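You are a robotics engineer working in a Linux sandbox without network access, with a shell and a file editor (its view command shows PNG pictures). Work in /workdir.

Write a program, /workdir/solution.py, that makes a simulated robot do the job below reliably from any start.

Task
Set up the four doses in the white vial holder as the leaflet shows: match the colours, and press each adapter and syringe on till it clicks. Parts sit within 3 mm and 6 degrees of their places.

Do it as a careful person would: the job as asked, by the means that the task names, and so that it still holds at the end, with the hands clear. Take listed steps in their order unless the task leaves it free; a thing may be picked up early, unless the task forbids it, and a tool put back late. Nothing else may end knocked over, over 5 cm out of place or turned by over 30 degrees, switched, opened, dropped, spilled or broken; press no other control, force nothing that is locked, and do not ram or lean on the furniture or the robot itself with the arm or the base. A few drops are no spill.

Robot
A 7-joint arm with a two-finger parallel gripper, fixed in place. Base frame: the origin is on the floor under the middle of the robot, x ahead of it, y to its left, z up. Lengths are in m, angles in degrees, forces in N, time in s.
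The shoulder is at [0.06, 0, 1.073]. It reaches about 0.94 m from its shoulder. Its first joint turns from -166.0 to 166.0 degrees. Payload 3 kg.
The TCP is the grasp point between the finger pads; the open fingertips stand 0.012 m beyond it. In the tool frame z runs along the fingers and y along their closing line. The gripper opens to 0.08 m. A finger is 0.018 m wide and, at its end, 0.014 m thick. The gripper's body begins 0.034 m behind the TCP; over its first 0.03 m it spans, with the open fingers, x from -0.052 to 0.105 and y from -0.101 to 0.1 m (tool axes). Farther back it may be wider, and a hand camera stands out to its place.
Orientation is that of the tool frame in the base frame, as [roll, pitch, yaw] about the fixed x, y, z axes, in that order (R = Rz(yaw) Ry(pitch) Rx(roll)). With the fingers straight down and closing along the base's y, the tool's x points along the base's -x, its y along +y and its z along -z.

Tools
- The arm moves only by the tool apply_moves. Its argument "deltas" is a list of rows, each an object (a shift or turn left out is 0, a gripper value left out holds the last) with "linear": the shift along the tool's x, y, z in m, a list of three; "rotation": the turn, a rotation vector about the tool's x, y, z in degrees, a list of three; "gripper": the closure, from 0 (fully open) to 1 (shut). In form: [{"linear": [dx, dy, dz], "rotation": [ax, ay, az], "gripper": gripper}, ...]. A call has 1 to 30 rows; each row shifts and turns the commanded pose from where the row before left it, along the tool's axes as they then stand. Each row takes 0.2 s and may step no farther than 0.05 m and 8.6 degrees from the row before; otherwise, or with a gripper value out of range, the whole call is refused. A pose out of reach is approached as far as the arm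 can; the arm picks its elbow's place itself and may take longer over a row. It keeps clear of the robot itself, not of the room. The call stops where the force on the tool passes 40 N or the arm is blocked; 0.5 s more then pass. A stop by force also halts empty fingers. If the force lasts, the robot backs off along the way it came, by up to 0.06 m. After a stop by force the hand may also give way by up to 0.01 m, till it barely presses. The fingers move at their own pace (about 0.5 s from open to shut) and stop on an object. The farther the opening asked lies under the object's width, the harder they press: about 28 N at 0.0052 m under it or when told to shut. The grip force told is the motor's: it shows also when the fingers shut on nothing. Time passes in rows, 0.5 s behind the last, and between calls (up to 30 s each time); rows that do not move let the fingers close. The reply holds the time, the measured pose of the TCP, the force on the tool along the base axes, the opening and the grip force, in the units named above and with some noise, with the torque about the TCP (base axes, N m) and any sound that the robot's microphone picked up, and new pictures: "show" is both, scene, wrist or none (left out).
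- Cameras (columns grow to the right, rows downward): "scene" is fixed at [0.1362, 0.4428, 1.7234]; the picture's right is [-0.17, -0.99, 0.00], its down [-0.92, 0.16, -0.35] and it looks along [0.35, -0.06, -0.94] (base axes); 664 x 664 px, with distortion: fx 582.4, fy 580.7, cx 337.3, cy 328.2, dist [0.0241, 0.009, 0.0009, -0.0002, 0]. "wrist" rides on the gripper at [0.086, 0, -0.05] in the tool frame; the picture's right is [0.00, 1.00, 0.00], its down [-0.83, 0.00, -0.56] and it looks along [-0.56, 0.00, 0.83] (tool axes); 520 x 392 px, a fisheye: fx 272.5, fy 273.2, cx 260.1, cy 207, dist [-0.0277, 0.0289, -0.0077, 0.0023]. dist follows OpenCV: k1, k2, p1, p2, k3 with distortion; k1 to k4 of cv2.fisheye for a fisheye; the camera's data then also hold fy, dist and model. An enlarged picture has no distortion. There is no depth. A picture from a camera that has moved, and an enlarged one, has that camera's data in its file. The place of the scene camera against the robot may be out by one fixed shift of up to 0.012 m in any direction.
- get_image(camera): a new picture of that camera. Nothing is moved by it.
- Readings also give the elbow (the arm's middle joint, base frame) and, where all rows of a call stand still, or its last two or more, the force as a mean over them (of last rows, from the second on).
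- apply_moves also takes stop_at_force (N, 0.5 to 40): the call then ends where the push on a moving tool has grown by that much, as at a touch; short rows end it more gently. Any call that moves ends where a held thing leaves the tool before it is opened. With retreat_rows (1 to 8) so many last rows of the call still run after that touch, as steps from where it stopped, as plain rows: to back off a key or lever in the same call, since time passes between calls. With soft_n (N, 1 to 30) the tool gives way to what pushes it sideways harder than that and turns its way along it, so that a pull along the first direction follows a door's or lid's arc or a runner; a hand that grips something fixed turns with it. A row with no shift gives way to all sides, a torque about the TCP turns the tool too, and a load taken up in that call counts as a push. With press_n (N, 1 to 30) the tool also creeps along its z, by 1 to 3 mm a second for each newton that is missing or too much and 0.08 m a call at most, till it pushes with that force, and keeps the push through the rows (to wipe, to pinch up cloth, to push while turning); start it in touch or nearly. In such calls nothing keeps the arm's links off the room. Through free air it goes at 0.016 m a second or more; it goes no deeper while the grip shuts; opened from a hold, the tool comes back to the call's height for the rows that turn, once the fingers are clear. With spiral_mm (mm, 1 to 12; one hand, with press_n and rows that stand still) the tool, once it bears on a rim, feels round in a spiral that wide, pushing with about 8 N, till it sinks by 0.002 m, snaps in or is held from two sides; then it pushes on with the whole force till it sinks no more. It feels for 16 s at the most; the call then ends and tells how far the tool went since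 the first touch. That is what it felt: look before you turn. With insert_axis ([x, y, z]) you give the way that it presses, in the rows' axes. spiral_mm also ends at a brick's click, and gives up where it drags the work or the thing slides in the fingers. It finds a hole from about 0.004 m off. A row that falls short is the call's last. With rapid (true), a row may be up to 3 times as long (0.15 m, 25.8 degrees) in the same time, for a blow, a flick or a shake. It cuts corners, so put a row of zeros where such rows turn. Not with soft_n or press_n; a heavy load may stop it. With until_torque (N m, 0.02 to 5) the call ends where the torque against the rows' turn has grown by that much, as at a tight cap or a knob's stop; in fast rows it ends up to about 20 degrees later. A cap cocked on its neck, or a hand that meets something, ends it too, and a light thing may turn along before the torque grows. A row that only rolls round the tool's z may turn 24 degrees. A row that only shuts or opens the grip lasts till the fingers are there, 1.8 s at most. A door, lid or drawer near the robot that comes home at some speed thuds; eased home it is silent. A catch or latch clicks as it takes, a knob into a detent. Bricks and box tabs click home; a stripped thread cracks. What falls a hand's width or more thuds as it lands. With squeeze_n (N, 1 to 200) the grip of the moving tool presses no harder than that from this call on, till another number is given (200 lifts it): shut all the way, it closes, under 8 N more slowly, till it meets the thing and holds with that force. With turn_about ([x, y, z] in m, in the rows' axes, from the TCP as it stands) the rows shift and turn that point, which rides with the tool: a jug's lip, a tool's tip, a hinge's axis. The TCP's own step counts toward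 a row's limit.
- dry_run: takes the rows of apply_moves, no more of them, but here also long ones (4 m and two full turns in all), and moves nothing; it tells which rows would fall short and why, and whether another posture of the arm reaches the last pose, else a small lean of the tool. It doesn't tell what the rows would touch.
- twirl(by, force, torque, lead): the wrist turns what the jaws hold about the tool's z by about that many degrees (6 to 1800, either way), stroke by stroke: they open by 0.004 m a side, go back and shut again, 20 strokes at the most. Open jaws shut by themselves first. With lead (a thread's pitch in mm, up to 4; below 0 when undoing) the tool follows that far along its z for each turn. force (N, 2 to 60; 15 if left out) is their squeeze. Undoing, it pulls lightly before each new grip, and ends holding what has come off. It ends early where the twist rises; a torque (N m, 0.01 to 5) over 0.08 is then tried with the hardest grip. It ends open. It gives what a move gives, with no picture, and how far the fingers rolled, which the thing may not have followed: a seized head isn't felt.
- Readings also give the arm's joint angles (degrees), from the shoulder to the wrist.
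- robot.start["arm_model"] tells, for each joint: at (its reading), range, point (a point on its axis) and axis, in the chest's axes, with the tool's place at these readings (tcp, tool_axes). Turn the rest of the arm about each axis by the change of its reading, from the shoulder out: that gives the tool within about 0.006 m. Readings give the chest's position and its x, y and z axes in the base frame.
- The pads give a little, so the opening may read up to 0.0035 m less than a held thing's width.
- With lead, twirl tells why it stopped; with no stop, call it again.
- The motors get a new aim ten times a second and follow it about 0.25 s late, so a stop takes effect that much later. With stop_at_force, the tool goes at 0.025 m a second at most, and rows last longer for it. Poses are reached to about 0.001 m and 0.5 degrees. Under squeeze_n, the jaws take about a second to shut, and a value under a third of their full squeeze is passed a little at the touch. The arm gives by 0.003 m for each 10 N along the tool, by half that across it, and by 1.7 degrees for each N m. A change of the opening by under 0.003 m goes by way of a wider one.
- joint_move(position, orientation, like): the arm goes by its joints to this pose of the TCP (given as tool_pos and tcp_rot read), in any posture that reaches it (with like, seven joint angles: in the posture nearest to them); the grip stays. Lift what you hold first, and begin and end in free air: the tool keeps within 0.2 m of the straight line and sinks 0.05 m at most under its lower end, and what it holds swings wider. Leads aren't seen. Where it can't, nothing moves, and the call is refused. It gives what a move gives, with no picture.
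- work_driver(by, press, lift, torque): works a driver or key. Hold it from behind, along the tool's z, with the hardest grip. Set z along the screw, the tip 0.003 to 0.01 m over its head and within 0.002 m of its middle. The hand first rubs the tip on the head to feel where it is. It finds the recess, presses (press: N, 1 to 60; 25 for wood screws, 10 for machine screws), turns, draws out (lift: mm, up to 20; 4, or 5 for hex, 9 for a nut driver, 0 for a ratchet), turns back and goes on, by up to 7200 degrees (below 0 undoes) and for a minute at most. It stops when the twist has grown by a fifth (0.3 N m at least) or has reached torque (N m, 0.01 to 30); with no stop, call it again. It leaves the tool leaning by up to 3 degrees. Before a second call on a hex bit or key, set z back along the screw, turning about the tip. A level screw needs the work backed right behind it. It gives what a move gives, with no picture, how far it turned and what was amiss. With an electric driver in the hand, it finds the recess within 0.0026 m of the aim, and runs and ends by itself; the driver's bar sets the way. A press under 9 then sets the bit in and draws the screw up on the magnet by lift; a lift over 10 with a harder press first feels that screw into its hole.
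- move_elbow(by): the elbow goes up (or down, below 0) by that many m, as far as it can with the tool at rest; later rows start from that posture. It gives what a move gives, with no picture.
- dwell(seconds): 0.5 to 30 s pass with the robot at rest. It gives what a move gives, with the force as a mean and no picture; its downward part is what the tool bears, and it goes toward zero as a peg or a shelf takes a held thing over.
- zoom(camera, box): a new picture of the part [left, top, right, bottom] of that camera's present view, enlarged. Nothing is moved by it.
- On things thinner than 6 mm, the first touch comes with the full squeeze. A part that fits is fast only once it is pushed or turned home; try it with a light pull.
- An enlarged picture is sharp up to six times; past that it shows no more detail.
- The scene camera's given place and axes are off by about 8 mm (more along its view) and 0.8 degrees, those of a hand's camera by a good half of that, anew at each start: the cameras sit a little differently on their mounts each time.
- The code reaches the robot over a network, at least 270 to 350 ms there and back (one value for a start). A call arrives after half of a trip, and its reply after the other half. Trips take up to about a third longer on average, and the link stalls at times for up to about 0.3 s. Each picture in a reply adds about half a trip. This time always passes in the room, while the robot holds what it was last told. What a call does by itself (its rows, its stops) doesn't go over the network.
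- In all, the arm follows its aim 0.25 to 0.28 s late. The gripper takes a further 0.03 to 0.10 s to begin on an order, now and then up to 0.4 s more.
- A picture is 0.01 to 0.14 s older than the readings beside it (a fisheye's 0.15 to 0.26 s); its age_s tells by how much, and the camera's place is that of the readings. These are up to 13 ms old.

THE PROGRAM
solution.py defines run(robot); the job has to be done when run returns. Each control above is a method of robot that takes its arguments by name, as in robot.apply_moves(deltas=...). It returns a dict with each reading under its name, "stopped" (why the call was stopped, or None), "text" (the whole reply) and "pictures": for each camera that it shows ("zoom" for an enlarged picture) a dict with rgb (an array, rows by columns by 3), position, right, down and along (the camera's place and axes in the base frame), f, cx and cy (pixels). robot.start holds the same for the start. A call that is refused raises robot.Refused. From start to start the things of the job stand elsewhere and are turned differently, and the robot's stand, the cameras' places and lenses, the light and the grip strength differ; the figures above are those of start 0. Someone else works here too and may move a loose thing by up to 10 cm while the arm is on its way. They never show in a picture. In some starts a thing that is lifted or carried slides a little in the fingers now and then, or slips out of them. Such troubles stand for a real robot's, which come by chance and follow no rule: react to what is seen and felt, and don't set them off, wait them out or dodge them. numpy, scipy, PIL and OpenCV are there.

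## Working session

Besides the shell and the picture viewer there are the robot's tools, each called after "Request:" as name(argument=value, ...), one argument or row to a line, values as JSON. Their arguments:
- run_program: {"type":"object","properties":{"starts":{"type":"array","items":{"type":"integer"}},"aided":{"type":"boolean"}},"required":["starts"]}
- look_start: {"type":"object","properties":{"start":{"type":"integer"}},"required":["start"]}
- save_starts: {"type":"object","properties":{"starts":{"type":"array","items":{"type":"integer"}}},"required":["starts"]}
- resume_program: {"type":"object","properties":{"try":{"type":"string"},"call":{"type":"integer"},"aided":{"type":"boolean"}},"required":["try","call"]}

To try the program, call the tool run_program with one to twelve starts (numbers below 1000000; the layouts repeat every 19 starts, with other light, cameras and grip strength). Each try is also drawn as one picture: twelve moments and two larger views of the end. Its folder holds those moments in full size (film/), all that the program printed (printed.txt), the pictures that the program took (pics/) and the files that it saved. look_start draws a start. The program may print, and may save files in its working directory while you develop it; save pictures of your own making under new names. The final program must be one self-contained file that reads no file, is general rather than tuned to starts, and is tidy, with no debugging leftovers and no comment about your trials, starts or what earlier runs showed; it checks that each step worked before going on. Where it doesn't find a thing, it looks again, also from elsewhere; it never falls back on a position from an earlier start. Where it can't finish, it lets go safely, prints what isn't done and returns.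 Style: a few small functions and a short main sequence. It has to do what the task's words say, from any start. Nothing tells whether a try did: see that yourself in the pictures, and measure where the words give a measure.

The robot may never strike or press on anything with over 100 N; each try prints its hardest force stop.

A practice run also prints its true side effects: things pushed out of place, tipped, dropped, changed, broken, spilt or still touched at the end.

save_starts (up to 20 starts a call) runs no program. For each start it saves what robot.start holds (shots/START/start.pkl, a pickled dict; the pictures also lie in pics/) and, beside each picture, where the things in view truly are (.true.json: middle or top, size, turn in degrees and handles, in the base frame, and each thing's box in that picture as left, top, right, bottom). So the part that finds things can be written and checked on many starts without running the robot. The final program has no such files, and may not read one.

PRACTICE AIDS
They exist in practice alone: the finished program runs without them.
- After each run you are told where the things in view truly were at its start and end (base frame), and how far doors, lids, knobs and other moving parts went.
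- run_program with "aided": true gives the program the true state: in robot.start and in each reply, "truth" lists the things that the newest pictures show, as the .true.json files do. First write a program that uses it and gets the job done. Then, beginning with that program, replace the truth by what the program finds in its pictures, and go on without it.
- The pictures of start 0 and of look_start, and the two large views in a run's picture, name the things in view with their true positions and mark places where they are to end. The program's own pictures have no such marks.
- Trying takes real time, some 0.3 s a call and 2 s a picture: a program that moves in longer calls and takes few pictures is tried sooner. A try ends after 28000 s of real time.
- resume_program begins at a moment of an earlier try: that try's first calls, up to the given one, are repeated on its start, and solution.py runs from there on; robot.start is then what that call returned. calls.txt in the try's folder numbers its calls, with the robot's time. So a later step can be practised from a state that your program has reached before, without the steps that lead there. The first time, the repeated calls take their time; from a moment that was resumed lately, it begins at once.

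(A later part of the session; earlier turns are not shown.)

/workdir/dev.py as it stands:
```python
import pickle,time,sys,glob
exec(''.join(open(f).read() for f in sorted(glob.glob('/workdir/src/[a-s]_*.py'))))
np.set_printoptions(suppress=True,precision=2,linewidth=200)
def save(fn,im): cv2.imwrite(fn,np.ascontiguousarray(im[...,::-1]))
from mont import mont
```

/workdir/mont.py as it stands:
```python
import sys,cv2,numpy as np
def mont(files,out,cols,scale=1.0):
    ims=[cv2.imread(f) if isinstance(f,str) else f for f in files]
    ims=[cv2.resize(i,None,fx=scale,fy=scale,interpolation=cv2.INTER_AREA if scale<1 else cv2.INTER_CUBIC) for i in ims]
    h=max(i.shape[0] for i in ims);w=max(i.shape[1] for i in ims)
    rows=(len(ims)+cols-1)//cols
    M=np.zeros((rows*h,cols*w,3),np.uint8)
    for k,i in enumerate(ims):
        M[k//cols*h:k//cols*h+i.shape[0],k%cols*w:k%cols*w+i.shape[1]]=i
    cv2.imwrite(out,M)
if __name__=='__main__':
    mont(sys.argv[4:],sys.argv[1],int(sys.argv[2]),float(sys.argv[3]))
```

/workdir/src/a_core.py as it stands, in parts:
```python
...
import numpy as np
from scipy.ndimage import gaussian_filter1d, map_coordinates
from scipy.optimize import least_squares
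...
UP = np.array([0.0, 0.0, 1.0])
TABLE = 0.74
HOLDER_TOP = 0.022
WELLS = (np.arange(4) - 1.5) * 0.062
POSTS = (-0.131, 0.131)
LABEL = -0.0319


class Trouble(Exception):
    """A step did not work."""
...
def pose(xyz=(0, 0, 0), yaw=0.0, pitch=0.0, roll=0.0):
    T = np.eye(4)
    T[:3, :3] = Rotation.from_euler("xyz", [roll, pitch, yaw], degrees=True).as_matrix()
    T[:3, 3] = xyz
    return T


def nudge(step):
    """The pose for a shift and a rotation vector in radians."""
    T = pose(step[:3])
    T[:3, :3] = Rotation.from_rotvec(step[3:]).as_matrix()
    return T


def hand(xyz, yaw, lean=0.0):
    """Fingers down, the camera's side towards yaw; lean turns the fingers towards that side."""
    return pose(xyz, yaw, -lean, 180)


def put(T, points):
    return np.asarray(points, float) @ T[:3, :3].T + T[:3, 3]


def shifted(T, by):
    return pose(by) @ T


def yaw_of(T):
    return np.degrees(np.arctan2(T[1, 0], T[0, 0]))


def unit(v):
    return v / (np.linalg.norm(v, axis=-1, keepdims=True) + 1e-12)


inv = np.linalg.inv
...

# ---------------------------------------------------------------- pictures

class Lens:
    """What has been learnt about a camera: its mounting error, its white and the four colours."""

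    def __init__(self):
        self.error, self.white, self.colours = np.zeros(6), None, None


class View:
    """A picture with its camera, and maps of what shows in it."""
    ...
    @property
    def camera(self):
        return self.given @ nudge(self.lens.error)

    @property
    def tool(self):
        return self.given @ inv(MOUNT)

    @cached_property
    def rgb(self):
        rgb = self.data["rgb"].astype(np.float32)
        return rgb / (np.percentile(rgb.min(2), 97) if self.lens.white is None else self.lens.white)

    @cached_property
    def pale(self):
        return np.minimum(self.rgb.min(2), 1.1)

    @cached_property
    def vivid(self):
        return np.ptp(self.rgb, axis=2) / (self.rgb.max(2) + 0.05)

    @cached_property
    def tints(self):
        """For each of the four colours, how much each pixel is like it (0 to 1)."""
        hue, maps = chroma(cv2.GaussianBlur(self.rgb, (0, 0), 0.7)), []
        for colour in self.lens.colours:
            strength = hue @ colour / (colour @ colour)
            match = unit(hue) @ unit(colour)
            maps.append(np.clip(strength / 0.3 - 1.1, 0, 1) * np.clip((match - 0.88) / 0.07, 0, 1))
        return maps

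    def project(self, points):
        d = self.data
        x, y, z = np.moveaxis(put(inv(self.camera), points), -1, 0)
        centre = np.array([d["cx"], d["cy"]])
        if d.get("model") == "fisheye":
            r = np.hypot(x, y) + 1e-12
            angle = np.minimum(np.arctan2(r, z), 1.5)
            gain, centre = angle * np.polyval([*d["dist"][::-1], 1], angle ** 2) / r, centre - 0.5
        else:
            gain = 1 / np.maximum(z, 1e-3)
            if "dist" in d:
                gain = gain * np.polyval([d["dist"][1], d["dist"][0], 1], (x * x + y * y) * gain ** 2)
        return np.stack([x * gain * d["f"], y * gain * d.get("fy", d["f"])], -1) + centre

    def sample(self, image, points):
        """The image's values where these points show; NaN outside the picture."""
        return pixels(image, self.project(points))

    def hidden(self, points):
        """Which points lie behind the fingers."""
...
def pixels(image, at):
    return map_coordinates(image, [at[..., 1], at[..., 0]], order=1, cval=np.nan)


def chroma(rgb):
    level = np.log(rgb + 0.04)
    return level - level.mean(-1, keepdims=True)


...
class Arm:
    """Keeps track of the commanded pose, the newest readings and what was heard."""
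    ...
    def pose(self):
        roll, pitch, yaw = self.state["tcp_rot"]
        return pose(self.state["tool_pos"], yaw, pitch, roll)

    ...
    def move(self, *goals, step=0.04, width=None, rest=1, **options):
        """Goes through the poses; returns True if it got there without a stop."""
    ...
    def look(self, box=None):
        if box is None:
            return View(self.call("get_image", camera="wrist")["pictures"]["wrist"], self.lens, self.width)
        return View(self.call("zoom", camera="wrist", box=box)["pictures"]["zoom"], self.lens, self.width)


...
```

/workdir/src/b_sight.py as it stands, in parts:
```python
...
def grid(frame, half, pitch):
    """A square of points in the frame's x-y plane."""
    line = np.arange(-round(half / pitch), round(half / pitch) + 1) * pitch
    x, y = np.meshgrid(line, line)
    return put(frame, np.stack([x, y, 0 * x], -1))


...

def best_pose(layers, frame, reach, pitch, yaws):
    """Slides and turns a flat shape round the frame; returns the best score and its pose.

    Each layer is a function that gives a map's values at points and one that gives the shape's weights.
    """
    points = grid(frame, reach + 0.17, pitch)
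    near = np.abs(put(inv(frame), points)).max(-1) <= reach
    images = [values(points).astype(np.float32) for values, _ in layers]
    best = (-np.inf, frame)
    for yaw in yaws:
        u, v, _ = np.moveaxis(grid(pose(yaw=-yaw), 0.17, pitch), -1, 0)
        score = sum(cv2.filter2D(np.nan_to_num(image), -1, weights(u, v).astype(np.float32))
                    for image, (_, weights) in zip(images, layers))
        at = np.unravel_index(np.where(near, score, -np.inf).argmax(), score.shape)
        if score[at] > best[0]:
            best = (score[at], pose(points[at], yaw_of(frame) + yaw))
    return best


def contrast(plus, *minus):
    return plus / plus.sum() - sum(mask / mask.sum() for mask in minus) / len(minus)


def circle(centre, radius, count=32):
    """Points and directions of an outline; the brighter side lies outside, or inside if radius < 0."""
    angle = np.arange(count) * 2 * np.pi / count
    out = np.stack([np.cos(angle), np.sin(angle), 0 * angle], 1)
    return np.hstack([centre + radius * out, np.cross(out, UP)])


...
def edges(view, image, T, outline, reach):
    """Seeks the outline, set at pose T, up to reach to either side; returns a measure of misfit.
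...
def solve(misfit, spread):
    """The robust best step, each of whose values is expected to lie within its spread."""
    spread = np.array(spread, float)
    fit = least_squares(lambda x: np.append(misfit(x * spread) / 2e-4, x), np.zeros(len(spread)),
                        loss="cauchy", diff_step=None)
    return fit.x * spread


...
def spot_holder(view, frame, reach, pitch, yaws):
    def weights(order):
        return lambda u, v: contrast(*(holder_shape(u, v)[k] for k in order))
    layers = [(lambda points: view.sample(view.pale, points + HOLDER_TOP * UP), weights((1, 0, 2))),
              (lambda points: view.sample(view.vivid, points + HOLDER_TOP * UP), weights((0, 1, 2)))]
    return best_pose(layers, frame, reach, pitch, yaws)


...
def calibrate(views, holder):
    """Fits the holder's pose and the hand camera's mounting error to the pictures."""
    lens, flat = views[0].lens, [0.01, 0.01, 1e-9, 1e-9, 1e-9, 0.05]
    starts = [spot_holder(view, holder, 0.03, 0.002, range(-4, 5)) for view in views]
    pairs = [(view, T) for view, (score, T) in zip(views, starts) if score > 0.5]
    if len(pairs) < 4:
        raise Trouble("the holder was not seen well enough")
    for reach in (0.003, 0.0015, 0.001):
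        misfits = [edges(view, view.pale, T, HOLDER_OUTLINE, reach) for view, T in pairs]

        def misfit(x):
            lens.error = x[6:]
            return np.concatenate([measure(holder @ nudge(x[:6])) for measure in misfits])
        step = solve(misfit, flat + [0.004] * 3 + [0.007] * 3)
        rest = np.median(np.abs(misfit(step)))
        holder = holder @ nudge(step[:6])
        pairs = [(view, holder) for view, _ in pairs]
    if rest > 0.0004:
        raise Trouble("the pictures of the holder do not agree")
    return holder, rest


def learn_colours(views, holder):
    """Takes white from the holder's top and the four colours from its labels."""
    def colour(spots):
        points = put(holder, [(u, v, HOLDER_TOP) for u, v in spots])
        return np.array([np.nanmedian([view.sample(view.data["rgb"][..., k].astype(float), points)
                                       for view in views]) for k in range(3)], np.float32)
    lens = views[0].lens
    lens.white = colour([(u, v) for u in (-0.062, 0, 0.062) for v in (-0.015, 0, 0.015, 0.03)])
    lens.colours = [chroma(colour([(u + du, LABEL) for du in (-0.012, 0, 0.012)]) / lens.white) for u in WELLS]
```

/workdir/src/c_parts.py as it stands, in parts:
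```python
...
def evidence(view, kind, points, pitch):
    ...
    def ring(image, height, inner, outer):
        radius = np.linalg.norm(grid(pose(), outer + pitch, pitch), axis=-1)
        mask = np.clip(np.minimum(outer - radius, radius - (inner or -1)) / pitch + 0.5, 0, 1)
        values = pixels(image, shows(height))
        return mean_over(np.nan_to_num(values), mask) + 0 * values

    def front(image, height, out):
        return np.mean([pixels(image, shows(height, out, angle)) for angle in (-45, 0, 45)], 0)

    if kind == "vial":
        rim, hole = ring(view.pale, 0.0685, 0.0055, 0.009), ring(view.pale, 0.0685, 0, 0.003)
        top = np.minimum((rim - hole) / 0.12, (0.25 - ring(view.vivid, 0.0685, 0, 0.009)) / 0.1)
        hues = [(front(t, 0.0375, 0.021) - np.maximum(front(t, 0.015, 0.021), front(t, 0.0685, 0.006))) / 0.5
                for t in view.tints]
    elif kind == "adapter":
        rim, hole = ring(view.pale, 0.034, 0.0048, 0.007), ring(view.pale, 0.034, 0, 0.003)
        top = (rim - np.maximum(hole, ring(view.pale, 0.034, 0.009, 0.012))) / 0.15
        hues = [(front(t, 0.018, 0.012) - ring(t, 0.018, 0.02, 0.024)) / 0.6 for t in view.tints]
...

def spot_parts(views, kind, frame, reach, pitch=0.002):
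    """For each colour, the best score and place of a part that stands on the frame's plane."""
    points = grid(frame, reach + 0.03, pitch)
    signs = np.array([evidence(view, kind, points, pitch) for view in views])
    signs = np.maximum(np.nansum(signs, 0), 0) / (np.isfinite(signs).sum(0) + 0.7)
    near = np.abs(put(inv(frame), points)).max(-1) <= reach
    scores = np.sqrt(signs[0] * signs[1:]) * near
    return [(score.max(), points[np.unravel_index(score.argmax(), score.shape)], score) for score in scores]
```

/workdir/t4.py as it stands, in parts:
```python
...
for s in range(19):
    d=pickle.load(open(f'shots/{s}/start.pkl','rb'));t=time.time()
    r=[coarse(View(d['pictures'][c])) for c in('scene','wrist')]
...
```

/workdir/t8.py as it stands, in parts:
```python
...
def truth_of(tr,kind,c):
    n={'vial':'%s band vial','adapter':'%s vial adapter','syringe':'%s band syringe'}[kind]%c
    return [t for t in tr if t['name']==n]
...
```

View /workdir/tmp/m.png

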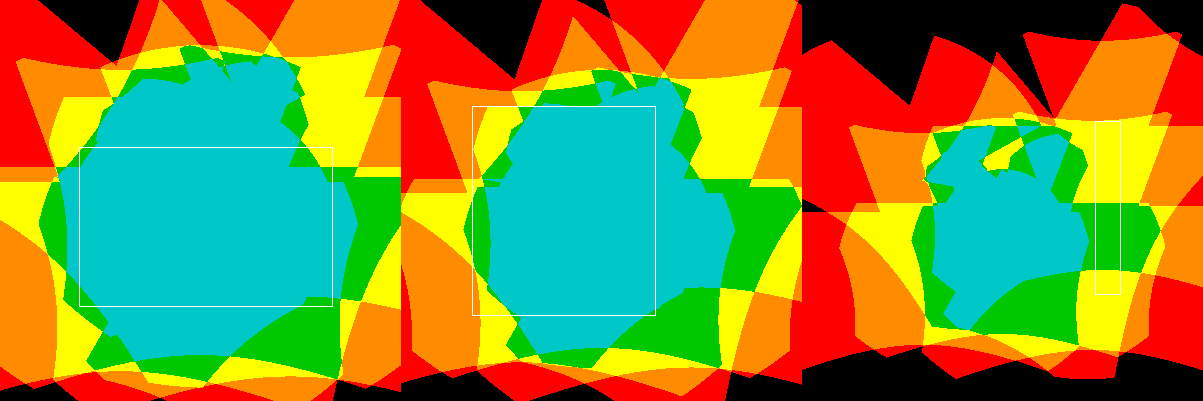

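```bash
cd /workdir && python3 - <<'EOF'
s=open('src/a_core.py').read()
s=s.replace('''    return map_coordinates(image, [at[..., 1], at[..., 0]], order=1, cval=np.nan)
''','''    """The image's values at these places; NaN outside it."""
    values = cv2.remap(image, at.reshape(-1, *at.shape[-2:]).astype(np.float32), None, cv2.INTER_LINEAR,
                       borderValue=[np.nan] * 4)
    return values.reshape(at.shape[:-1] + image.shape[2:])
''')
s=s.replace("from scipy.ndimage import gaussian_filter1d, map_coordinates","from scipy.ndimage import gaussian_filter1d")
old=s[s.index("        hue, maps = chroma"):s.index("    def project")]
s=s.replace(old,'''        hue, colours = chroma(cv2.GaussianBlur(self.rgb, (0, 0), 0.7)), self.lens.colours
        strength, match = hue @ colours.T / (colours ** 2).sum(1), unit(hue) @ unit(colours).T
        return np.clip(strength / 0.3 - 1.1, 0, 1) * np.clip((match - 0.88) / 0.07, 0, 1)

''')
open('src/a_core.py','w').write(s)
s=open('src/b_sight.py').read()
old=s[s.index("    def colour(spots):"):]
s=s.replace(old,'''    def colour(spots):
        points = put(holder, [(u, v, HOLDER_TOP) for u, v in spots])
        return np.nanmedian([view.sample(np.float32(view.data["rgb"]), points) for view in views], (0, 1))
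    lens = views[0].lens
    lens.white = colour([(u, v) for u in (-0.062, 0, 0.062) for v in (-0.015, 0, 0.015, 0.03)])
    lens.colours = chroma(np.array([colour([(u + du, LABEL) for du in (-0.012, 0, 0.012)]) for u in WELLS])
                          / lens.white)
''')
open('src/b_sight.py','w').write(s)
s=open('src/c_parts.py').read()
old=s[s.index('    if kind == "vial":'):s.index("def spot_parts")]
s=s.replace(old,'''    pale, tints = view.pale, view.tints
    if kind == "vial":
        top = np.minimum((ring(pale, 0.0685, 0.0055, 0.009) - ring(pale, 0.0685, 0, 0.003)) / 0.12,
                         (0.25 - ring(view.vivid, 0.0685, 0, 0.009)) / 0.1)
        hues = (front(tints, 0.0375, 0.021) - np.maximum(front(tints, 0.015, 0.021), front(tints, 0.0685, 0.006))) / 0.5
    elif kind == "adapter":
        dark = np.maximum(ring(pale, 0.034, 0, 0.003), ring(pale, 0.034, 0.009, 0.012))
        top = (ring(pale, 0.034, 0.0048, 0.007) - dark) / 0.15
        hues = (front(tints, 0.018, 0.012) - ring(tints, 0.018, 0.02, 0.024)) / 0.6
    else:
        top = (ring(pale, 0.0915, 0.007, 0.011) - ring(pale, 0.0915, 0.017, 0.021)) / 0.12
        hues = (ring(tints, 0.13, 0, 0.008) - ring(tints, 0.13, 0.011, 0.015)) / 0.7
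    return np.clip([top, *np.moveaxis(hues, -1, 0)], -0.3, 1)


''')
open('src/c_parts.py','w').write(s)
EOF
time python3 t8.py vial | cut -c1-30
cat > t11.py <<'EOF'
from dev import *
import json
out={}
for s in range(19):
    st=pickle.load(open(f'shots/{s}/start.pkl','rb'))
    sc,H=max((spot_holder(View(p,Lens()),pose((0.4,0.3,TABLE)),0.4,0.005,range(0,360,3)) for p in st['pictures'].values()),key=lambda b:b[0])
    tr={}
    for f in glob.glob(f'shots/{s}/pics/*.true.json'):
        J=json.load(open(f));J=J if isinstance(J,list) else J.get('things',J)
        for t in J: tr[t['name']]=t
    out[s]=(H,tr)
    print(s,round(float(sc),2),(H[:2,3]*1000).round(),round(yaw_of(H)),' '.join('%s%s(%d,%d)'%(n[0],n.split()[-1][0],*(put(inv(H),t['centre'])[:2]*1000)) for n,t in tr.items() if 'syringe' not in n))
pickle.dump(out,open('tmp/layouts.pkl','wb'))
EOF
time python3 t11.py
```

```text
3 vial blue true 0.87 [ 1.  1.
3 vial red true 0.74 [ 1.  1. 
3 vial green true 0.85 [nan  1
3 vial yellow true 0.81 [ 1.  
8 vial blue true 0.72 [ 1.  1.
8 vial red true 0.85 [ 1.  1. 
8 vial green true 0.54 [ 1.   
8 vial yellow true 0.80 [ 1.  
13 vial blue true 0.63 [ 1.  1
13 vial red true 0.59 [ 1. nan
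13 vial green true 0.80 [nan 1
13 vial yellow true 0.79 [ 1. 
0 0.91 [455. 455.] -45 np(-31,142) bv(-79,-79) rv(-234,-128) gv(-238,144) yv(-248,-1) ba(7,-148) ra(-157,-53) ga(117,-152) ya(252,-185)
1 0.91 [350. 565.] -45 np(0,127) bv(-245,-84) rv(52,-83) gv(-210,87) yv(-219,-5) ba(137,-154) ra(-60,-59) ga(-119,-50) ya(-79,-161)
2 0.98 [370. 385.] -45 np(22,76) bv(-217,-4) rv(-123,-188) gv(-181,76) yv(-227,-132) ba(78,-99) ra(227,-131) ga(167,-178) ya(101,-184) rg(-388,-47)
3 1.0 [355. 440.] -45 np(16,131) bv(-18,-67) rv(-138,-159) gv(-243,54) yv(-249,-45) ba(-116,-81) ra(82,-172) ga(-159,86) ya(-67,-189)
4 0.97 [660. 110.] -90 np(-76,129) bv(-229,-187) rv(-207,-79) gv(-206,31) yv(-98,-176) ba(86,-95) ra(-92,-102) ga(2,-99) ya(26,-181)
5 0.86 [340. 450.] -45 np(31,115) bv(-117,-169) rv(-189,-62) gv(-160,81) yv(14,-112) ba(14,-209) ra(-124,-70) ga(-32,-171) ya(80,-97) rg(-370,-22)
6 1.0 [375. 460.] -45 np(52,161) bv(-31,-141) rv(-244,152) gv(-218,-9) yv(111,-137) ba(-158,-59) ra(-24,-65) ga(-212,-115) ya(-132,-139) rg(-388,-4)
7 0.97 [380. 390.] -45 np(-12,137) bv(-207,79) rv(-160,-88) gv(-201,163) yv(-244,-53) ba(-242,13) ra(40,-105) ga(-20,-119) ya(122,-82)
8 0.9 [455.  65.] -90 np(-75,127) bv(-207,-160) rv(-254,-15) gv(-119,-68) yv(-73,-152) ba(31,-94) ra(178,-149) ga(97,-94) ya(46,-177) rg(-384,-19) dl(-56,320)
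9 0.92 [380. 390.] -45 np(-7,123) bv(-255,-75) rv(-185,-152) gv(-199,4) yv(-75,-143) ba(-181,-71) ra(13,-64) ga(66,-87) ya(120,-99) dl(-4,336) rg(-391,-8)
10 0.95 [385. 475.] -45 np(-16,173) bv(62,-154) rv(-174,-194) gv(-144,-123) yv(-259,-61) ba(202,-194) ra(222,106) ga(-235,48) ya(1,-76) dl(2,342)
11 0.97 [380. 465.] -45 np(9,108) bv(-242,193) rv(-247,-120) gv(-111,-89) yv(-209,-195) ba(-224,75) ra(15,-56) ga(-186,4) ya(152,-136) rg(-388,-11)
12 0.9 [350. 575.] -45 np(10,146) bv(-223,45) rv(97,-93) gv(-188,142) yv(-242,-67) ba(-148,-108) ra(206,-118) ga(-38,-162) ya(-13,-94)
13 0.96 [365. 375.] -45 np(-9,98) bv(-247,-104) rv(-236,-176) gv(-229,84) yv(-83,-166) ba(-168,-139) ra(99,-88) ga(28,-73) ya(96,-199) dl(5,264)
14 1.02 [415. 520.] -45 np(22,142) bv(43,-229) rv(-41,-174) gv(-211,60) yv(-222,-74) ba(152,-86) ra(-59,-91) ga(-146,-68) ya(-219,-145)
15 1.02 [350. 375.] -45 np(19,89) bv(-167,-55) rv(-218,-156) gv(-194,33) yv(-51,-173) ba(25,-86) ra(74,-117) ga(-237,-83) ya(9,-203) dl(9,289)
16 0.9 [320. 465.] -45 np(-34,106) bv(-237,-212) rv(-243,-111) gv(-216,2) yv(-34,-214) ba(7,-89) ra(-65,-65) ga(-111,-171) ya(91,-87) ld(487,200)
17 0.94 [355. 360.] -45 np(-14,116) bv(-199,41) rv(-255,-75) gv(-226,112) yv(-185,-33) ba(-23,-86) ra(31,-119) ga(-44,-159) ya(-136,-92) rg(-395,-19) dl(-92,296)
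18 0.99 [390. 470.] -45 np(-67,135) bv(-192,24) rv(67,-118) gv(-174,-65) yv(-195,-176) ba(-38,-74) ra(-49,-159) ga(222,-186) ya(143,-159)
real	0m44.488s
user	0m48.435s
sys	0m1.456s

real	1m32.155s
user	1m31.231s
sys	0m0.663s
```

```bash
cd /workdir && cat > src/t_probe.py <<'EOF'

import pickle
SURVEY=[(0,-0.10,0.30,-90,15),(-0.16,-0.10,0.30,-90,20),(-0.18,0.06,0.30,-130,15),(-0.03,0,0.17,-165,0),(0,0.03,0.2,-90,-15),(0.04,0,0.19,-10,0),(0.12,0.05,0.32,-30,25),(0.2,0.06,0.32,-90,20),(0.18,-0.10,0.32,-90,20)]
def run(robot):
    arm=Arm(robot);V=[]
    sc,H=max((spot_holder(View(p,Lens()),pose((0.4,0.3,TABLE)),0.4,0.005,range(0,360,3)) for p in robot.start['pictures'].values()),key=lambda b:b[0])
    H0=H
    for u,v,h,yaw,lean in SURVEY:
        arm.move(H@hand((u,v,h),yaw,lean),rest=3)
        V.append(arm.look())
    pickle.dump(dict(H=H0,pics=[v.data for v in V]),open('log.pkl','wb'))
    H,rest=calibrate(V,H)
    print(H[:3,3].round(4),round(yaw_of(H),2),rest)
    if abs(H[1,3]-0.47)>0.02 or abs(H[0,3]-0.385)>0.02: return
    post=put(H,(-0.131,0,0.077))
    arm.move(H@hand((-0.131,0.08,0.2),-180),width=0.03)
    for yaw,pts in((-180,[(0,-0.07),(0,-0.09),(0,-0.097),(0,-0.101),(0,-0.105),(0.012,-0.09),(0.018,-0.09),(0.024,-0.09),(0.03,-0.09),(-0.018,-0.09),(-0.024,-0.09),(-0.024,-0.07),(-0.032,-0.07),(0.032,-0.07),(0.045,-0.07)]),
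                   (-90,[(0.06,0),(0.075,0),(0.09,0),(0.1,0),(0.085,0.02),(0.085,0.035),(0.06,0.035)])):
        for x,y in pts:
            T=H@hand((0,0,0),yaw);T[:3,3]=post-T[:3,:3]@[x,y,0]
            uv=put(inv(H),T[:3,3])
            assert uv[1]>0.055,uv
            arm.move(shifted(T,-0.02*UP))
            ok=arm.move(shifted(T,-0.061*UP),step=0.003,stop_at_force=2.5)
            print(x,y,'free' if ok else round((post[2]-arm.pose[2,3])*1000,1),(inv(arm.pose)@[*post,1])[:2].round(4))
            arm.move(shifted(T,-0.02*UP))
        arm.move(shifted(arm.aim,0.06*UP))
EOF
cat src/a_core.py src/b_sight.py src/c_parts.py src/t_probe.py > solution.py; python3 - <<'EOF'
exec(open('/workdir/solution.py').read())
for yaw,(x,y) in((-180,(0,-0.07)),(-90,(0.06,0))):
    T=hand((0,0,0),yaw);print(-T[:3,:3]@[x,y,0])
EOF
```

```text
[-8.57252759e-18  7.00000000e-02  8.57252759e-18]
[-1.33226763e-17  6.00000000e-02  0.00000000e+00]
```

Request:
run_program(
  starts=[10,15],
)

```text
start 10: the program ran to its end; ended at 184 s after 87 calls; force stops 1, the hardest at 40 N; side effects: none; picture: runs/011_start10/film.png
truly, at the start (base frame, m): neck plate middle [0.496, 0.609, 0.746], turned 130.0 degrees; blue band vial middle [0.32, 0.321, 0.775], turned 36.0 degrees; red band vial middle [0.124, 0.461, 0.775], turned 136.0 degrees; green band vial middle [0.195, 0.49, 0.775], turned -105.0 degrees; yellow band vial middle [0.158, 0.615, 0.775], turned -44.0 degrees; blue vial adapter middle [0.391, 0.194, 0.757], turned 22.0 degrees; blue band syringe middle [0.575, 0.341, 0.811], turned -53.0 degrees; red vial adapter middle [0.617, 0.393, 0.757], turned -19.0 degrees; red band syringe middle [0.487, 0.274, 0.811], turned -53.0 degrees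; green vial adapter middle [0.253, 0.676, 0.757], turned 163.0 degrees; green band syringe middle [0.532, 0.308, 0.811], turned -53.0 degrees; yellow vial adapter middle [0.332, 0.42, 0.757], turned 45.0 degrees; yellow band syringe middle [0.44, 0.24, 0.811], turned -53.0 degrees; syringe stand middle [0.508, 0.291, 0.76], turned -53.0 degrees; dose leaflet middle [0.629, 0.716, 0.873], turned -51.0 degrees
truly, at the end (base frame, m): neck plate middle [0.496, 0.609, 0.746], turned 130.0 degrees; blue band vial middle [0.32, 0.321, 0.775], turned 36.0 degrees; red band vial middle [0.124, 0.461, 0.775], turned 136.0 degrees; green band vial middle [0.195, 0.49, 0.775], turned -105.0 degrees; yellow band vial middle [0.158, 0.615, 0.775], turned -44.0 degrees; blue vial adapter middle [0.391, 0.194, 0.757], turned 22.0 degrees; blue band syringe middle [0.575, 0.341, 0.811], turned -53.0 degrees; red vial adapter middle [0.617, 0.393, 0.757], turned -19.0 degrees; red band syringe middle [0.487, 0.274, 0.811], turned -53.0 degrees; green vial adapter middle [0.253, 0.676, 0.757], turned 163.0 degrees; green band syringe middle [0.532, 0.308, 0.811], turned -53.0 degrees; yellow vial adapter middle [0.332, 0.42, 0.757], turned 45.0 degrees; yellow band syringe middle [0.44, 0.24, 0.811], turned -53.0 degrees; dose leaflet middle [0.629, 0.716, 0.873], turned -51.0 degrees; red tape gun middle [0.097, 0.732, 0.769], turned 55.0 degrees; syringe stand middle [0.508, 0.291, 0.76], turned -53.0 degrees
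truly, parts that move: left spill locker door turns from 0 (shut) to 105 (open) degrees: 0 at the start, 0 to 0 on the way, 0 at the end
[0.3865 0.4723 0.74  ] -44.95 0.0002956798584265823
0 -0.07 36.9 [ 0.0003 -0.0704]
0 -0.09 37.3 [ 0.0002 -0.0897]
0 -0.097 39.9 [ 0.0003 -0.098 ]
0 -0.101 42.5 [-0.0002 -0.1005]
0 -0.105 54.7 [ 0.0004 -0.1051]
0.012 -0.09 37.1 [ 0.0119 -0.0895]
0.018 -0.09 38.1 [ 0.0187 -0.0902]
0.024 -0.09 50.6 [ 0.0236 -0.0904]
0.03 -0.09 free [ 0.0296 -0.0895]
-0.018 -0.09 40.4 [-0.02   -0.0894]
-0.024 -0.09 54.9 [-0.0245 -0.0901]
-0.024 -0.07 50.1 [-0.0225 -0.0701]
-0.032 -0.07 free [-0.0314 -0.0698]
0.032 -0.07 42.7 [ 0.0328 -0.0688]
0.045 -0.07 42.8 [ 0.045  -0.0708]
0.06 0 free [ 0.0603 -0.0016]
0.075 0 free [ 0.0754 -0.0014]
0.09 0 53.0 [ 0.0907 -0.0008]
0.1 0 52.9 [0.0994 0.0007]
0.085 0.02 free [0.086  0.0195]
0.085 0.035 free [0.0852 0.0345]
0.06 0.035 free [0.0606 0.0342]

start 15: the program ran to its end; ended at 36 s after 18 calls; force stops 0; side effects: none; picture: runs/011_start15/film.png
truly, at the start (base frame, m): neck plate middle [0.427, 0.424, 0.746], turned -41.0 degrees; blue band vial middle [0.192, 0.454, 0.775], turned 95.0 degrees; red band vial middle [0.085, 0.419, 0.775], turned 150.0 degrees; green band vial middle [0.236, 0.536, 0.775], turned -131.0 degrees; yellow band vial middle [0.191, 0.289, 0.775], turned 28.0 degrees; blue vial adapter middle [0.307, 0.296, 0.757], turned -133.0 degrees; blue band syringe middle [0.523, 0.229, 0.811], turned -50.0 degrees; red vial adapter middle [0.32, 0.239, 0.757], turned 21.0 degrees; red band syringe middle [0.439, 0.157, 0.811], turned -50.0 degrees; green vial adapter middle [0.123, 0.484, 0.757], turned -36.0 degrees; green band syringe middle [0.482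, 0.193, 0.811], turned -50.0 degrees; yellow vial adapter middle [0.213, 0.224, 0.757], turned -142.0 degrees; yellow band syringe middle [0.394, 0.121, 0.811], turned -50.0 degrees; syringe stand middle [0.459, 0.175, 0.76], turned -50.0 degrees; dose leaflet middle [0.562, 0.573, 0.873], turned -34.0 degrees
truly, at the end (base frame, m): neck plate middle [0.427, 0.424, 0.746], turned -41.0 degrees; blue band vial middle [0.192, 0.454, 0.775], turned 95.0 degrees; red band vial middle [0.085, 0.419, 0.775], turned 150.0 degrees; green band vial middle [0.236, 0.536, 0.775], turned -131.0 degrees; yellow band vial middle [0.191, 0.289, 0.775], turned 28.0 degrees; blue vial adapter middle [0.307, 0.296, 0.757], turned -133.0 degrees; blue band syringe middle [0.523, 0.229, 0.811], turned -50.0 degrees; red vial adapter middle [0.32, 0.239, 0.757], turned 21.0 degrees; red band syringe middle [0.439, 0.157, 0.811], turned -50.0 degrees; green vial adapter middle [0.123, 0.484, 0.757], turned -36.0 degrees; green band syringe middle [0.482, 0.193, 0.811], turned -50.0 degrees; yellow vial adapter middle [0.213, 0.224, 0.757], turned -142.0 degrees; yellow band syringe middle [0.394, 0.121, 0.811], turned -50.0 degrees; syringe stand middle [0.459, 0.175, 0.76], turned -50.0 degrees
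truly, parts that move: left spill locker door turns from 0 (shut) to 105 (open) degrees: 0 at the start, 0 to 0 on the way, 0 at the end
[0.3512 0.3657 0.74  ] -44.97 0.0002281950732656626
```

```bash
cd /workdir && grep -n -i -E "stop|force" runs/011_start10/calls.txt | head; cat runs/011_start10/calls.txt | sed -n 17,30p; python3 - <<'EOF'
from dev import *
for s in (10,15):
    D=pickle.load(open(f'runs/011_start{s}/log.pkl','rb'))
    lens=Lens();V=[View(p,lens,0.08) for p in D['pics']]
    H,rest=calibrate(V,D['H'])
    print(s,H[:3,3]*1000,yaw_of(H),lens.error[:3]*1000,np.degrees(lens.error[3:]))
    for v in V:
        m=edges(v,v.pale,H,HOLDER_OUTLINE,0.002);r=m(H)
        x=solve(lambda x:m(H@nudge(x)),[0.01,0.01,0.01,1e-9,1e-9,0.05])
        print('  ',len(r),round(np.median(abs(r))*1000,2),x[:3]*1000,round(np.degrees(x[5]),2),round(np.median(abs(m(H@nudge(x))))*1000,2))
    mont([v.data['rgb'][...,::-1].copy() for v in V],f'tmp/m{s}.png',3,1.0)
EOF
```

```text
17 35.6 s apply_moves
18 36.0 s get_image
19 47.7 s apply_moves
20 49.6 s apply_moves
21 51.9 s apply_moves
22 53.2 s apply_moves
23 54.5 s apply_moves
24 57.1 s apply_moves
25 58.4 s apply_moves
26 59.6 s apply_moves
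27 62.4 s apply_moves
28 63.6 s apply_moves
29 64.9 s apply_moves
30 67.8 s apply_moves
10 [386.53 472.28 740.  ] -44.946316563622354 [-2.61  2.9  -3.14] [-0.01 -0.19 -0.17]
   216 0.41 [-0.1   1.2  -1.35] 0.13 0.32
   216 0.59 [ 1.29  1.76 -2.76] -0.12 0.37
   215 0.44 [ 0.88 -0.05 -1.74] 0.02 0.4
   216 0.14 [ 0.25  0.03 -0.35] -0.03 0.12
   216 0.15 [-0.1  -0.07 -0.22] 0.08 0.1
   216 0.16 [-0.21  0.12 -0.44] -0.04 0.14
   198 0.52 [-0.58  0.36 -1.44] -0.03 0.39
   216 0.44 [-0.44  0.61 -1.02] -0.09 0.37
   216 0.59 [-0.51  0.56 -1.36] -0.09 0.53
15 [351.17 365.73 740.  ] -44.972824015851764 [-3.01  0.07 -4.14] [-0.67  0.14  0.08]
   216 0.31 [ 0.19  0.55 -0.65] -0.0 0.24
   215 0.34 [ 0.7   1.1  -1.61] 0.14 0.3
   214 0.29 [ 0.89  0.18 -1.62] -0.1 0.29
   216 0.08 [-0.04 -0.04 -0.01] -0.03 0.09
   216 0.1 [ 0.01 -0.1   0.39] 0.02 0.08
   216 0.15 [-0.15 -0.08 -0.53] -0.07 0.12
   208 0.34 [-0.25 -0.01 -1.16] -0.03 0.22
   216 0.32 [-0.07  0.29 -0.32] -0.12 0.23
   216 0.5 [-0.66  0.67 -0.79] -0.2 0.34
```

View /workdir/runs/011_start10/film.png

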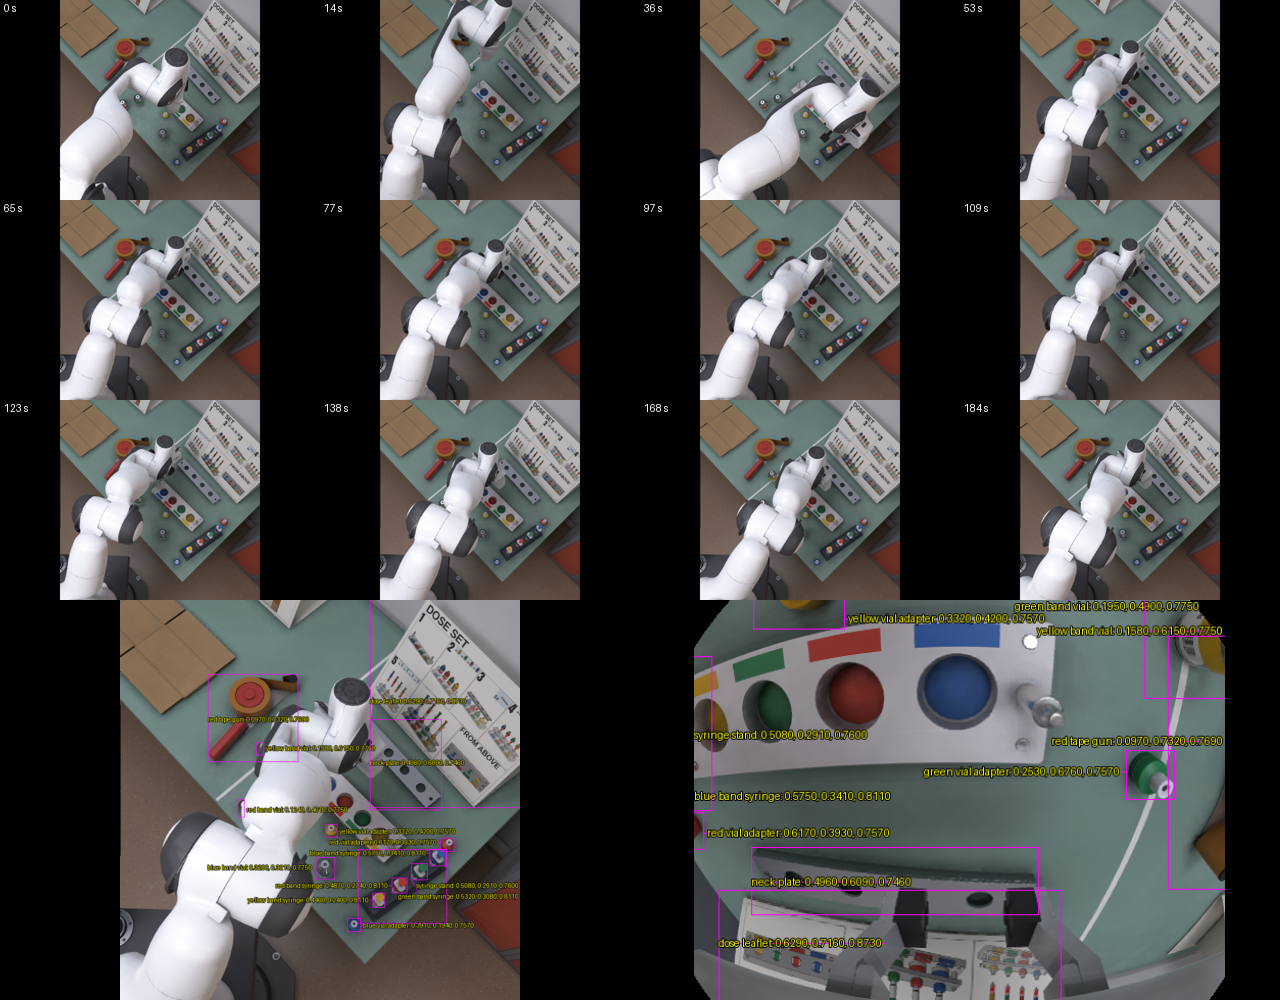

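```bash
cd /workdir && python3 - <<'EOF'
from dev import *
D=pickle.load(open(f'runs/011_start10/log.pkl','rb'))
lens=Lens();V=[View(p,lens,0.08) for p in D['pics']]
H,rest=calibrate(V,D['H'])
v=V[1];res=0.0002
Y,Z=np.meshgrid(np.arange(-0.11,0.11,res),np.arange(-0.06,0.03,res))
P=put(v.tool,np.stack([0*Y+0.009,Y,Z],-1))
im=np.ascontiguousarray(np.nan_to_num(v.sample(np.float32(v.data['rgb']),P))*1.5).clip(0,255).astype(np.uint8)
for y in np.arange(-100,101,10): cv2.line(im,(int((y/1000+0.11)/res),0),(int((y/1000+0.11)/res),450),(255,255,0),1);cv2.putText(im,str(y),(int((y/1000+0.11)/res),12),0,0.4,(255,255,255))
for z in np.arange(-50,21,10): cv2.line(im,(0,int((z/1000+0.06)/res)),(1100,int((z/1000+0.06)/res)),(255,255,0),1);cv2.putText(im,str(z),(0,int((z/1000+0.06)/res)),0,0.4,(255,255,255))
save('tmp/m.png',im)
EOF
```

```text
(no output)
```

View /workdir/tmp/m.png

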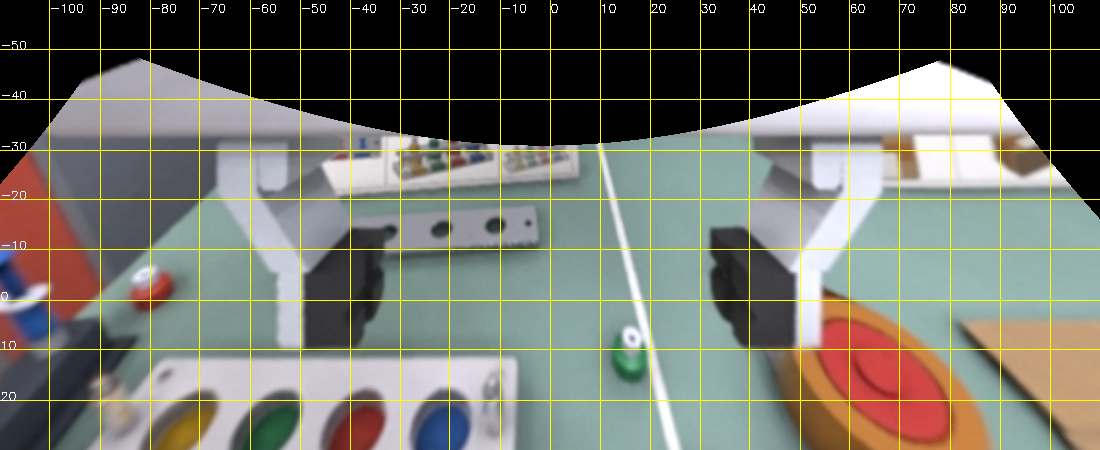

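```bash
cd /workdir && python3 - <<'EOF'
s=open('src/a_core.py').read()
s=s.replace('self.error, self.white, self.colours = np.zeros(6), None, None','self.error, self.white, self.colours, self.table = np.zeros(6), None, None, None')
s=s.replace('''its mounting error, its white and the four colours."""''','''its mounting error and how it shows the colours."""''')
s=s.replace('''    @cached_property
    def tints(self):
        """For each of the four colours, how much each pixel is like it (0 to 1)."""
        hue, colours = chroma(cv2.GaussianBlur(self.rgb, (0, 0), 0.7)), self.lens.colours
''','''    @cached_property
    def hue(self):
        return chroma(cv2.GaussianBlur(self.rgb, (0, 0), 0.7))

    @cached_property
    def covered(self):
        """How much each pixel differs from the bare table (0 to 1)."""
        return np.minimum(np.linalg.norm(self.hue - self.lens.table, axis=2) / np.linalg.norm(self.lens.table), 1)

    @cached_property
    def tints(self):
        """For each of the four colours, how much each pixel is like it (0 to 1)."""
        hue, colours = self.hue, self.lens.colours
''')
open('src/a_core.py','w').write(s)
s=open('src/b_sight.py').read()
s=s.replace('''                          / lens.white)
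''','''                          / lens.white)
    around = [(u, v) for u in np.arange(-0.2, 0.15, 0.01) for v in np.arange(-0.2, -0.05, 0.01)]
    lens.table = chroma(colour(around) / lens.white)
''')
s=s.replace('"""Takes white from the holder\'s top and the four colours from its labels."""','"""Takes white from the holder\'s top, the four colours from its labels and the table\'s from beside it."""')
s=s.replace("def best_pose(layers, frame, reach, pitch, yaws):","def best_pose(layers, frame, reach, pitch, yaws, size=0.17):").replace("reach + 0.17","reach + size").replace("grid(pose(yaw=-yaw), 0.17, pitch)","grid(pose(yaw=-yaw), size, pitch)")
open('src/b_sight.py','w').write(s)
EOF
python3 - <<'EOF'
import os;os.chdir('/workdir')
from dev import *
ims=[]
for s in (10,15):
    D=pickle.load(open(f'runs/011_start{s}/log.pkl','rb'))
    lens=Lens();V=[View(p,lens,0.08) for p in D['pics']]
    H,rest=calibrate(V,D['H']);learn_colours(V,H);V=[View(p,lens,0.08) for p in D['pics']]
    print(lens.table)
    G=grid(H@pose((0,0.05,0.013)),0.38,0.002)[::-1]
    for name in('covered','pale'):
        A=np.nanmean([np.where(v.hidden(G),np.nan,v.sample(getattr(v,name),G)) for v in V],0)
        ims.append(np.dstack([np.nan_to_num(A).clip(0,1)*255]*3).astype(np.uint8))
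    ims.append(np.dstack([V[4].covered*255]*3).astype(np.uint8))
mont(ims,'tmp/m.png',3,1.0)
EOF
```

```text
[-0.08  0.07  0.01]
[-0.07  0.07  0.01]<stdin>:11: RuntimeWarning: Mean of empty slice
```

View /workdir/tmp/m.png

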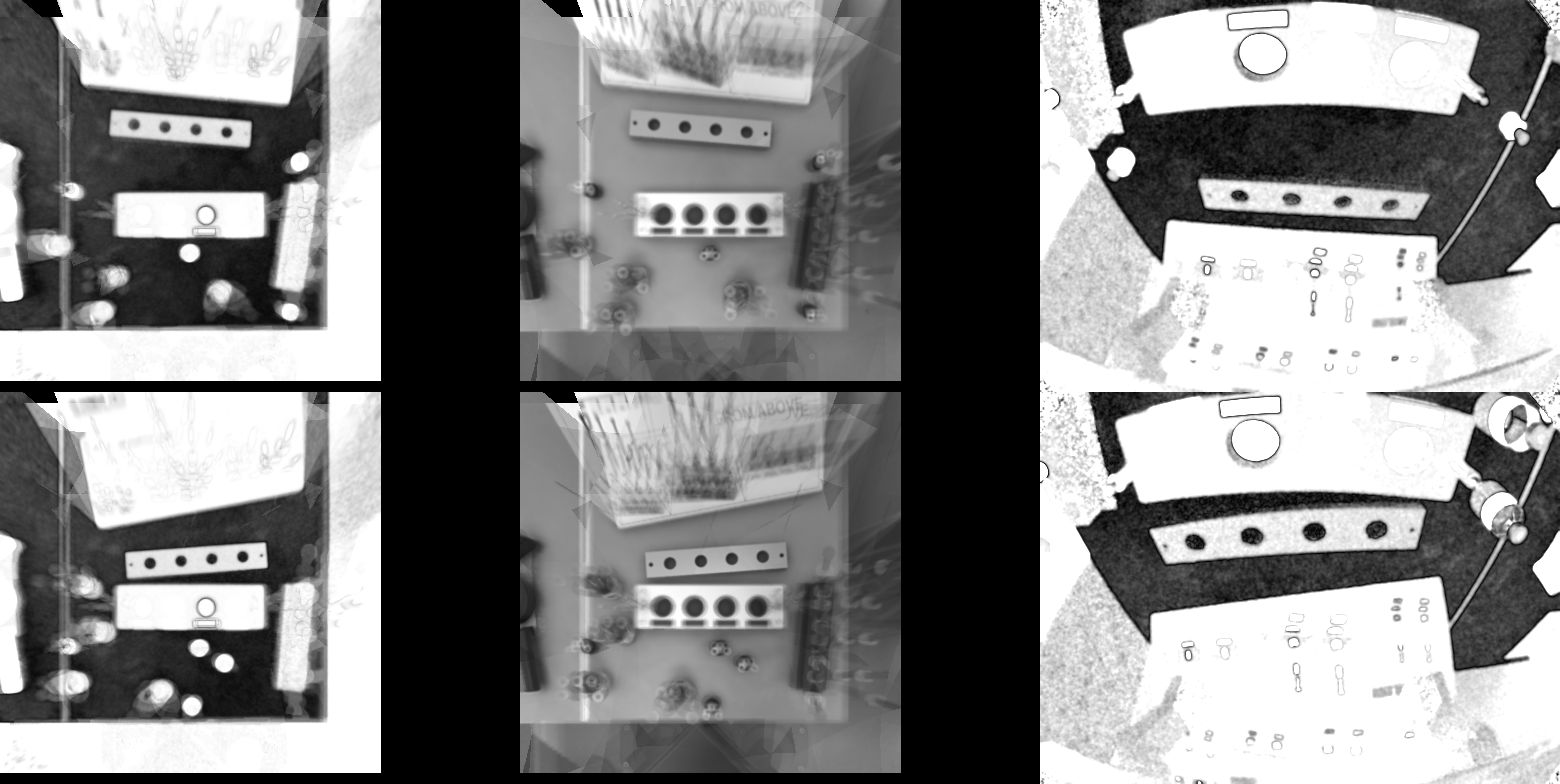

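```bash
cd /workdir && cat >> src/c_parts.py <<'EOF'


def merged(views, image_of, height):
    """A function that gives the mean, over the pictures, of a map at points raised by height."""
    def values(points):
        points = points + height * UP
        seen = np.array([np.where(view.hidden(points), np.nan, view.sample(image_of(view), points)) for view in views])
        return np.nansum(seen, 0) / np.maximum(np.isfinite(seen).sum(0), 1)
    return values


def spot_plate(views, frame, reach, pitch, yaws):
    def weights(u, v):
        hole = np.min([np.hypot(u - well, v) for well in WELLS], 0)
        within = [(np.abs(u) < 0.141 + m) & (np.abs(v) < 0.0255 + m) for m in (0, 0.01)]
        return contrast(within[0] & (hole > 0.0125), hole < 0.0125, within[1] & ~within[0])
    return best_pose([(merged(views, lambda view: view.covered, PLATE_TOP), weights)], frame, reach, pitch, yaws)


PLATE_OUTLINE = np.vstack([circle([u, 0, PLATE_TOP], 0.0125) for u in WELLS])


def fit_plate(view, plate):
    """Sets the plate's pose exactly by the rims of its holes."""
    for reach in (0.002, 0.001):
        misfit = edges(view, view.pale, plate, PLATE_OUTLINE, reach)
        plate = plate @ nudge(solve(lambda x: misfit(plate @ nudge(x)), FLAT))
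    return plate


def spot_leaflet(views, holder):
    """The middle of the leaflet's foot, with y pointing the way that it leans."""
    def weights(u, v):
        board = (np.abs(u) < 0.21) & (v > 0) & (v < 0.02)
        return contrast(board, (np.abs(u) < 0.225) & (np.abs(v) < 0.02) & ~board)
    layers = [(merged(views, lambda view: view.covered * view.pale, 0), weights)]
    return best_pose(layers, holder @ pose((0, 0.25, 0)), 0.15, 0.003, range(-30, 31), 0.23)
EOF
python3 - <<'EOF'
import os;os.chdir('/workdir')
s=open('src/a_core.py').read()
s=s.replace("LABEL = -0.0319\n","LABEL = -0.0319\nPLATE_TOP = 0.013\nFLAT = [0.01, 0.01, 1e-9, 1e-9, 1e-9, 0.05]\n")
open('src/a_core.py','w').write(s)
s=open('src/b_sight.py').read()
s=s.replace("lens, flat = views[0].lens, [0.01, 0.01, 1e-9, 1e-9, 1e-9, 0.05]","lens = views[0].lens").replace("flat + [0.004]","FLAT + [0.004]")
open('src/b_sight.py','w').write(s)
EOF
cat > t12.py <<'EOF'
from dev import *
COL=['blue','red','green','yellow']
L=pickle.load(open('tmp/layouts.pkl','rb'))
for s in (10,15):
    D=pickle.load(open(f'runs/011_start{s}/log.pkl','rb'));tr=L[s][1]
    lens=Lens();V=[View(p,lens,0.08) for p in D['pics']]
    H,rest=calibrate(V,D['H']);learn_colours(V,H);V=[View(p,lens,0.08) for p in D['pics']]
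    t=time.time();sc,P=spot_plate(V,H,0.3,0.003,range(-90,90,2));print('plate',sc,P[:3,3]*1000,yaw_of(P),tr['neck plate']['centre'],tr['neck plate']['yaw'],time.time()-t)
    for v in V[3:6]:
        Q=fit_plate(v,P);print('   ',Q[:3,3]*1000,yaw_of(Q))
    t=time.time();sc,P=spot_leaflet(V,H);print('leaflet',sc,put(inv(P),tr['dose leaflet']['centre'])*1000,yaw_of(P),tr['dose leaflet']['yaw'],time.time()-t)
    for kind in ('vial','adapter','syringe'):
        t=time.time();F=shifted(H,UP*(0.006 if kind=='syringe' else 0))
        R=spot_parts(V,kind,F,0.33);G=grid(F,0.36,0.002);out=[]
        for c,(sc,p,M) in zip(COL,R):
            T=tr[{'vial':'%s band vial','adapter':'%s vial adapter','syringe':'%s band syringe'}[kind]%c]
            sec=np.where(np.linalg.norm(G-p,axis=-1)>0.02,M,0).max()
            out.append('%.2f/%.2f %s'%(sc,sec,((p-T['centre'])[:2]*1000).round()))
        print(s,kind,out,round(time.time()-t,1))
EOF
python3 t12.py
```

```text
plate 0.50363123 [494.59 610.26 740.  ] -48.94631656362236 [0.496, 0.609, 0.746] 130.0 2.0098555088043213
    [496.03 610.08 740.  ] -49.53681820980655
    [495.38 610.28 740.  ] -49.67856353171033
    [495.75 610.19 740.  ] -49.87146756257678
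leaflet 0.6326016 [ -1.1   91.17 133.  ] -50.946316563622354 -51.0 1.0168604850769043
10 vial ['0.81/0.35 [2. 1.]', '0.78/0.42 [-1. -0.]', '0.78/0.44 [-1.  2.]', '0.69/0.39 [-1.  1.]'] 7.8
10 adapter ['0.69/0.27 [ 0. -0.]', '0.76/0.20 [-1.  0.]', '0.73/0.22 [-1.  1.]', '0.92/0.27 [-1. -0.]'] 3.6
10 syringe ['0.84/0.33 [-2.  1.]', '0.82/0.36 [ 0. -1.]', '0.87/0.35 [-1.  0.]', '0.87/0.34 [-1.  2.]'] 2.0
plate 0.5818755 [425.39 423.04 740.  ] -40.972824015851764 [0.427, 0.424, 0.746] -41.0 1.6980669498443604
    [426.83 424.87 740.  ] -40.701178175365726
    [426.93 424.51 740.  ] -40.74224597150082
    [426.61 424.52 740.  ] -40.77481788364848
leaflet 0.5682724 [ -0.72  92.48 133.  ] -33.972824015851764 -34.0 0.9006469249725342
15 vial ['0.81/0.33 [-1.  1.]', '0.78/0.55 [-1.  2.]', '0.82/0.42 [-1. -1.]', '0.81/0.40 [-1.  0.]'] 7.3
15 adapter ['0.92/0.26 [0. 0.]', '0.92/0.27 [-1.  1.]', '0.76/0.34 [-1.  0.]', '0.92/0.45 [-0.  0.]'] 3.7
15 syringe ['0.85/0.31 [-1.  2.]', '0.84/0.50 [ 3. -1.]', '0.89/0.37 [-2.  2.]', '0.87/0.38 [-0.  2.]'] 2.0
```

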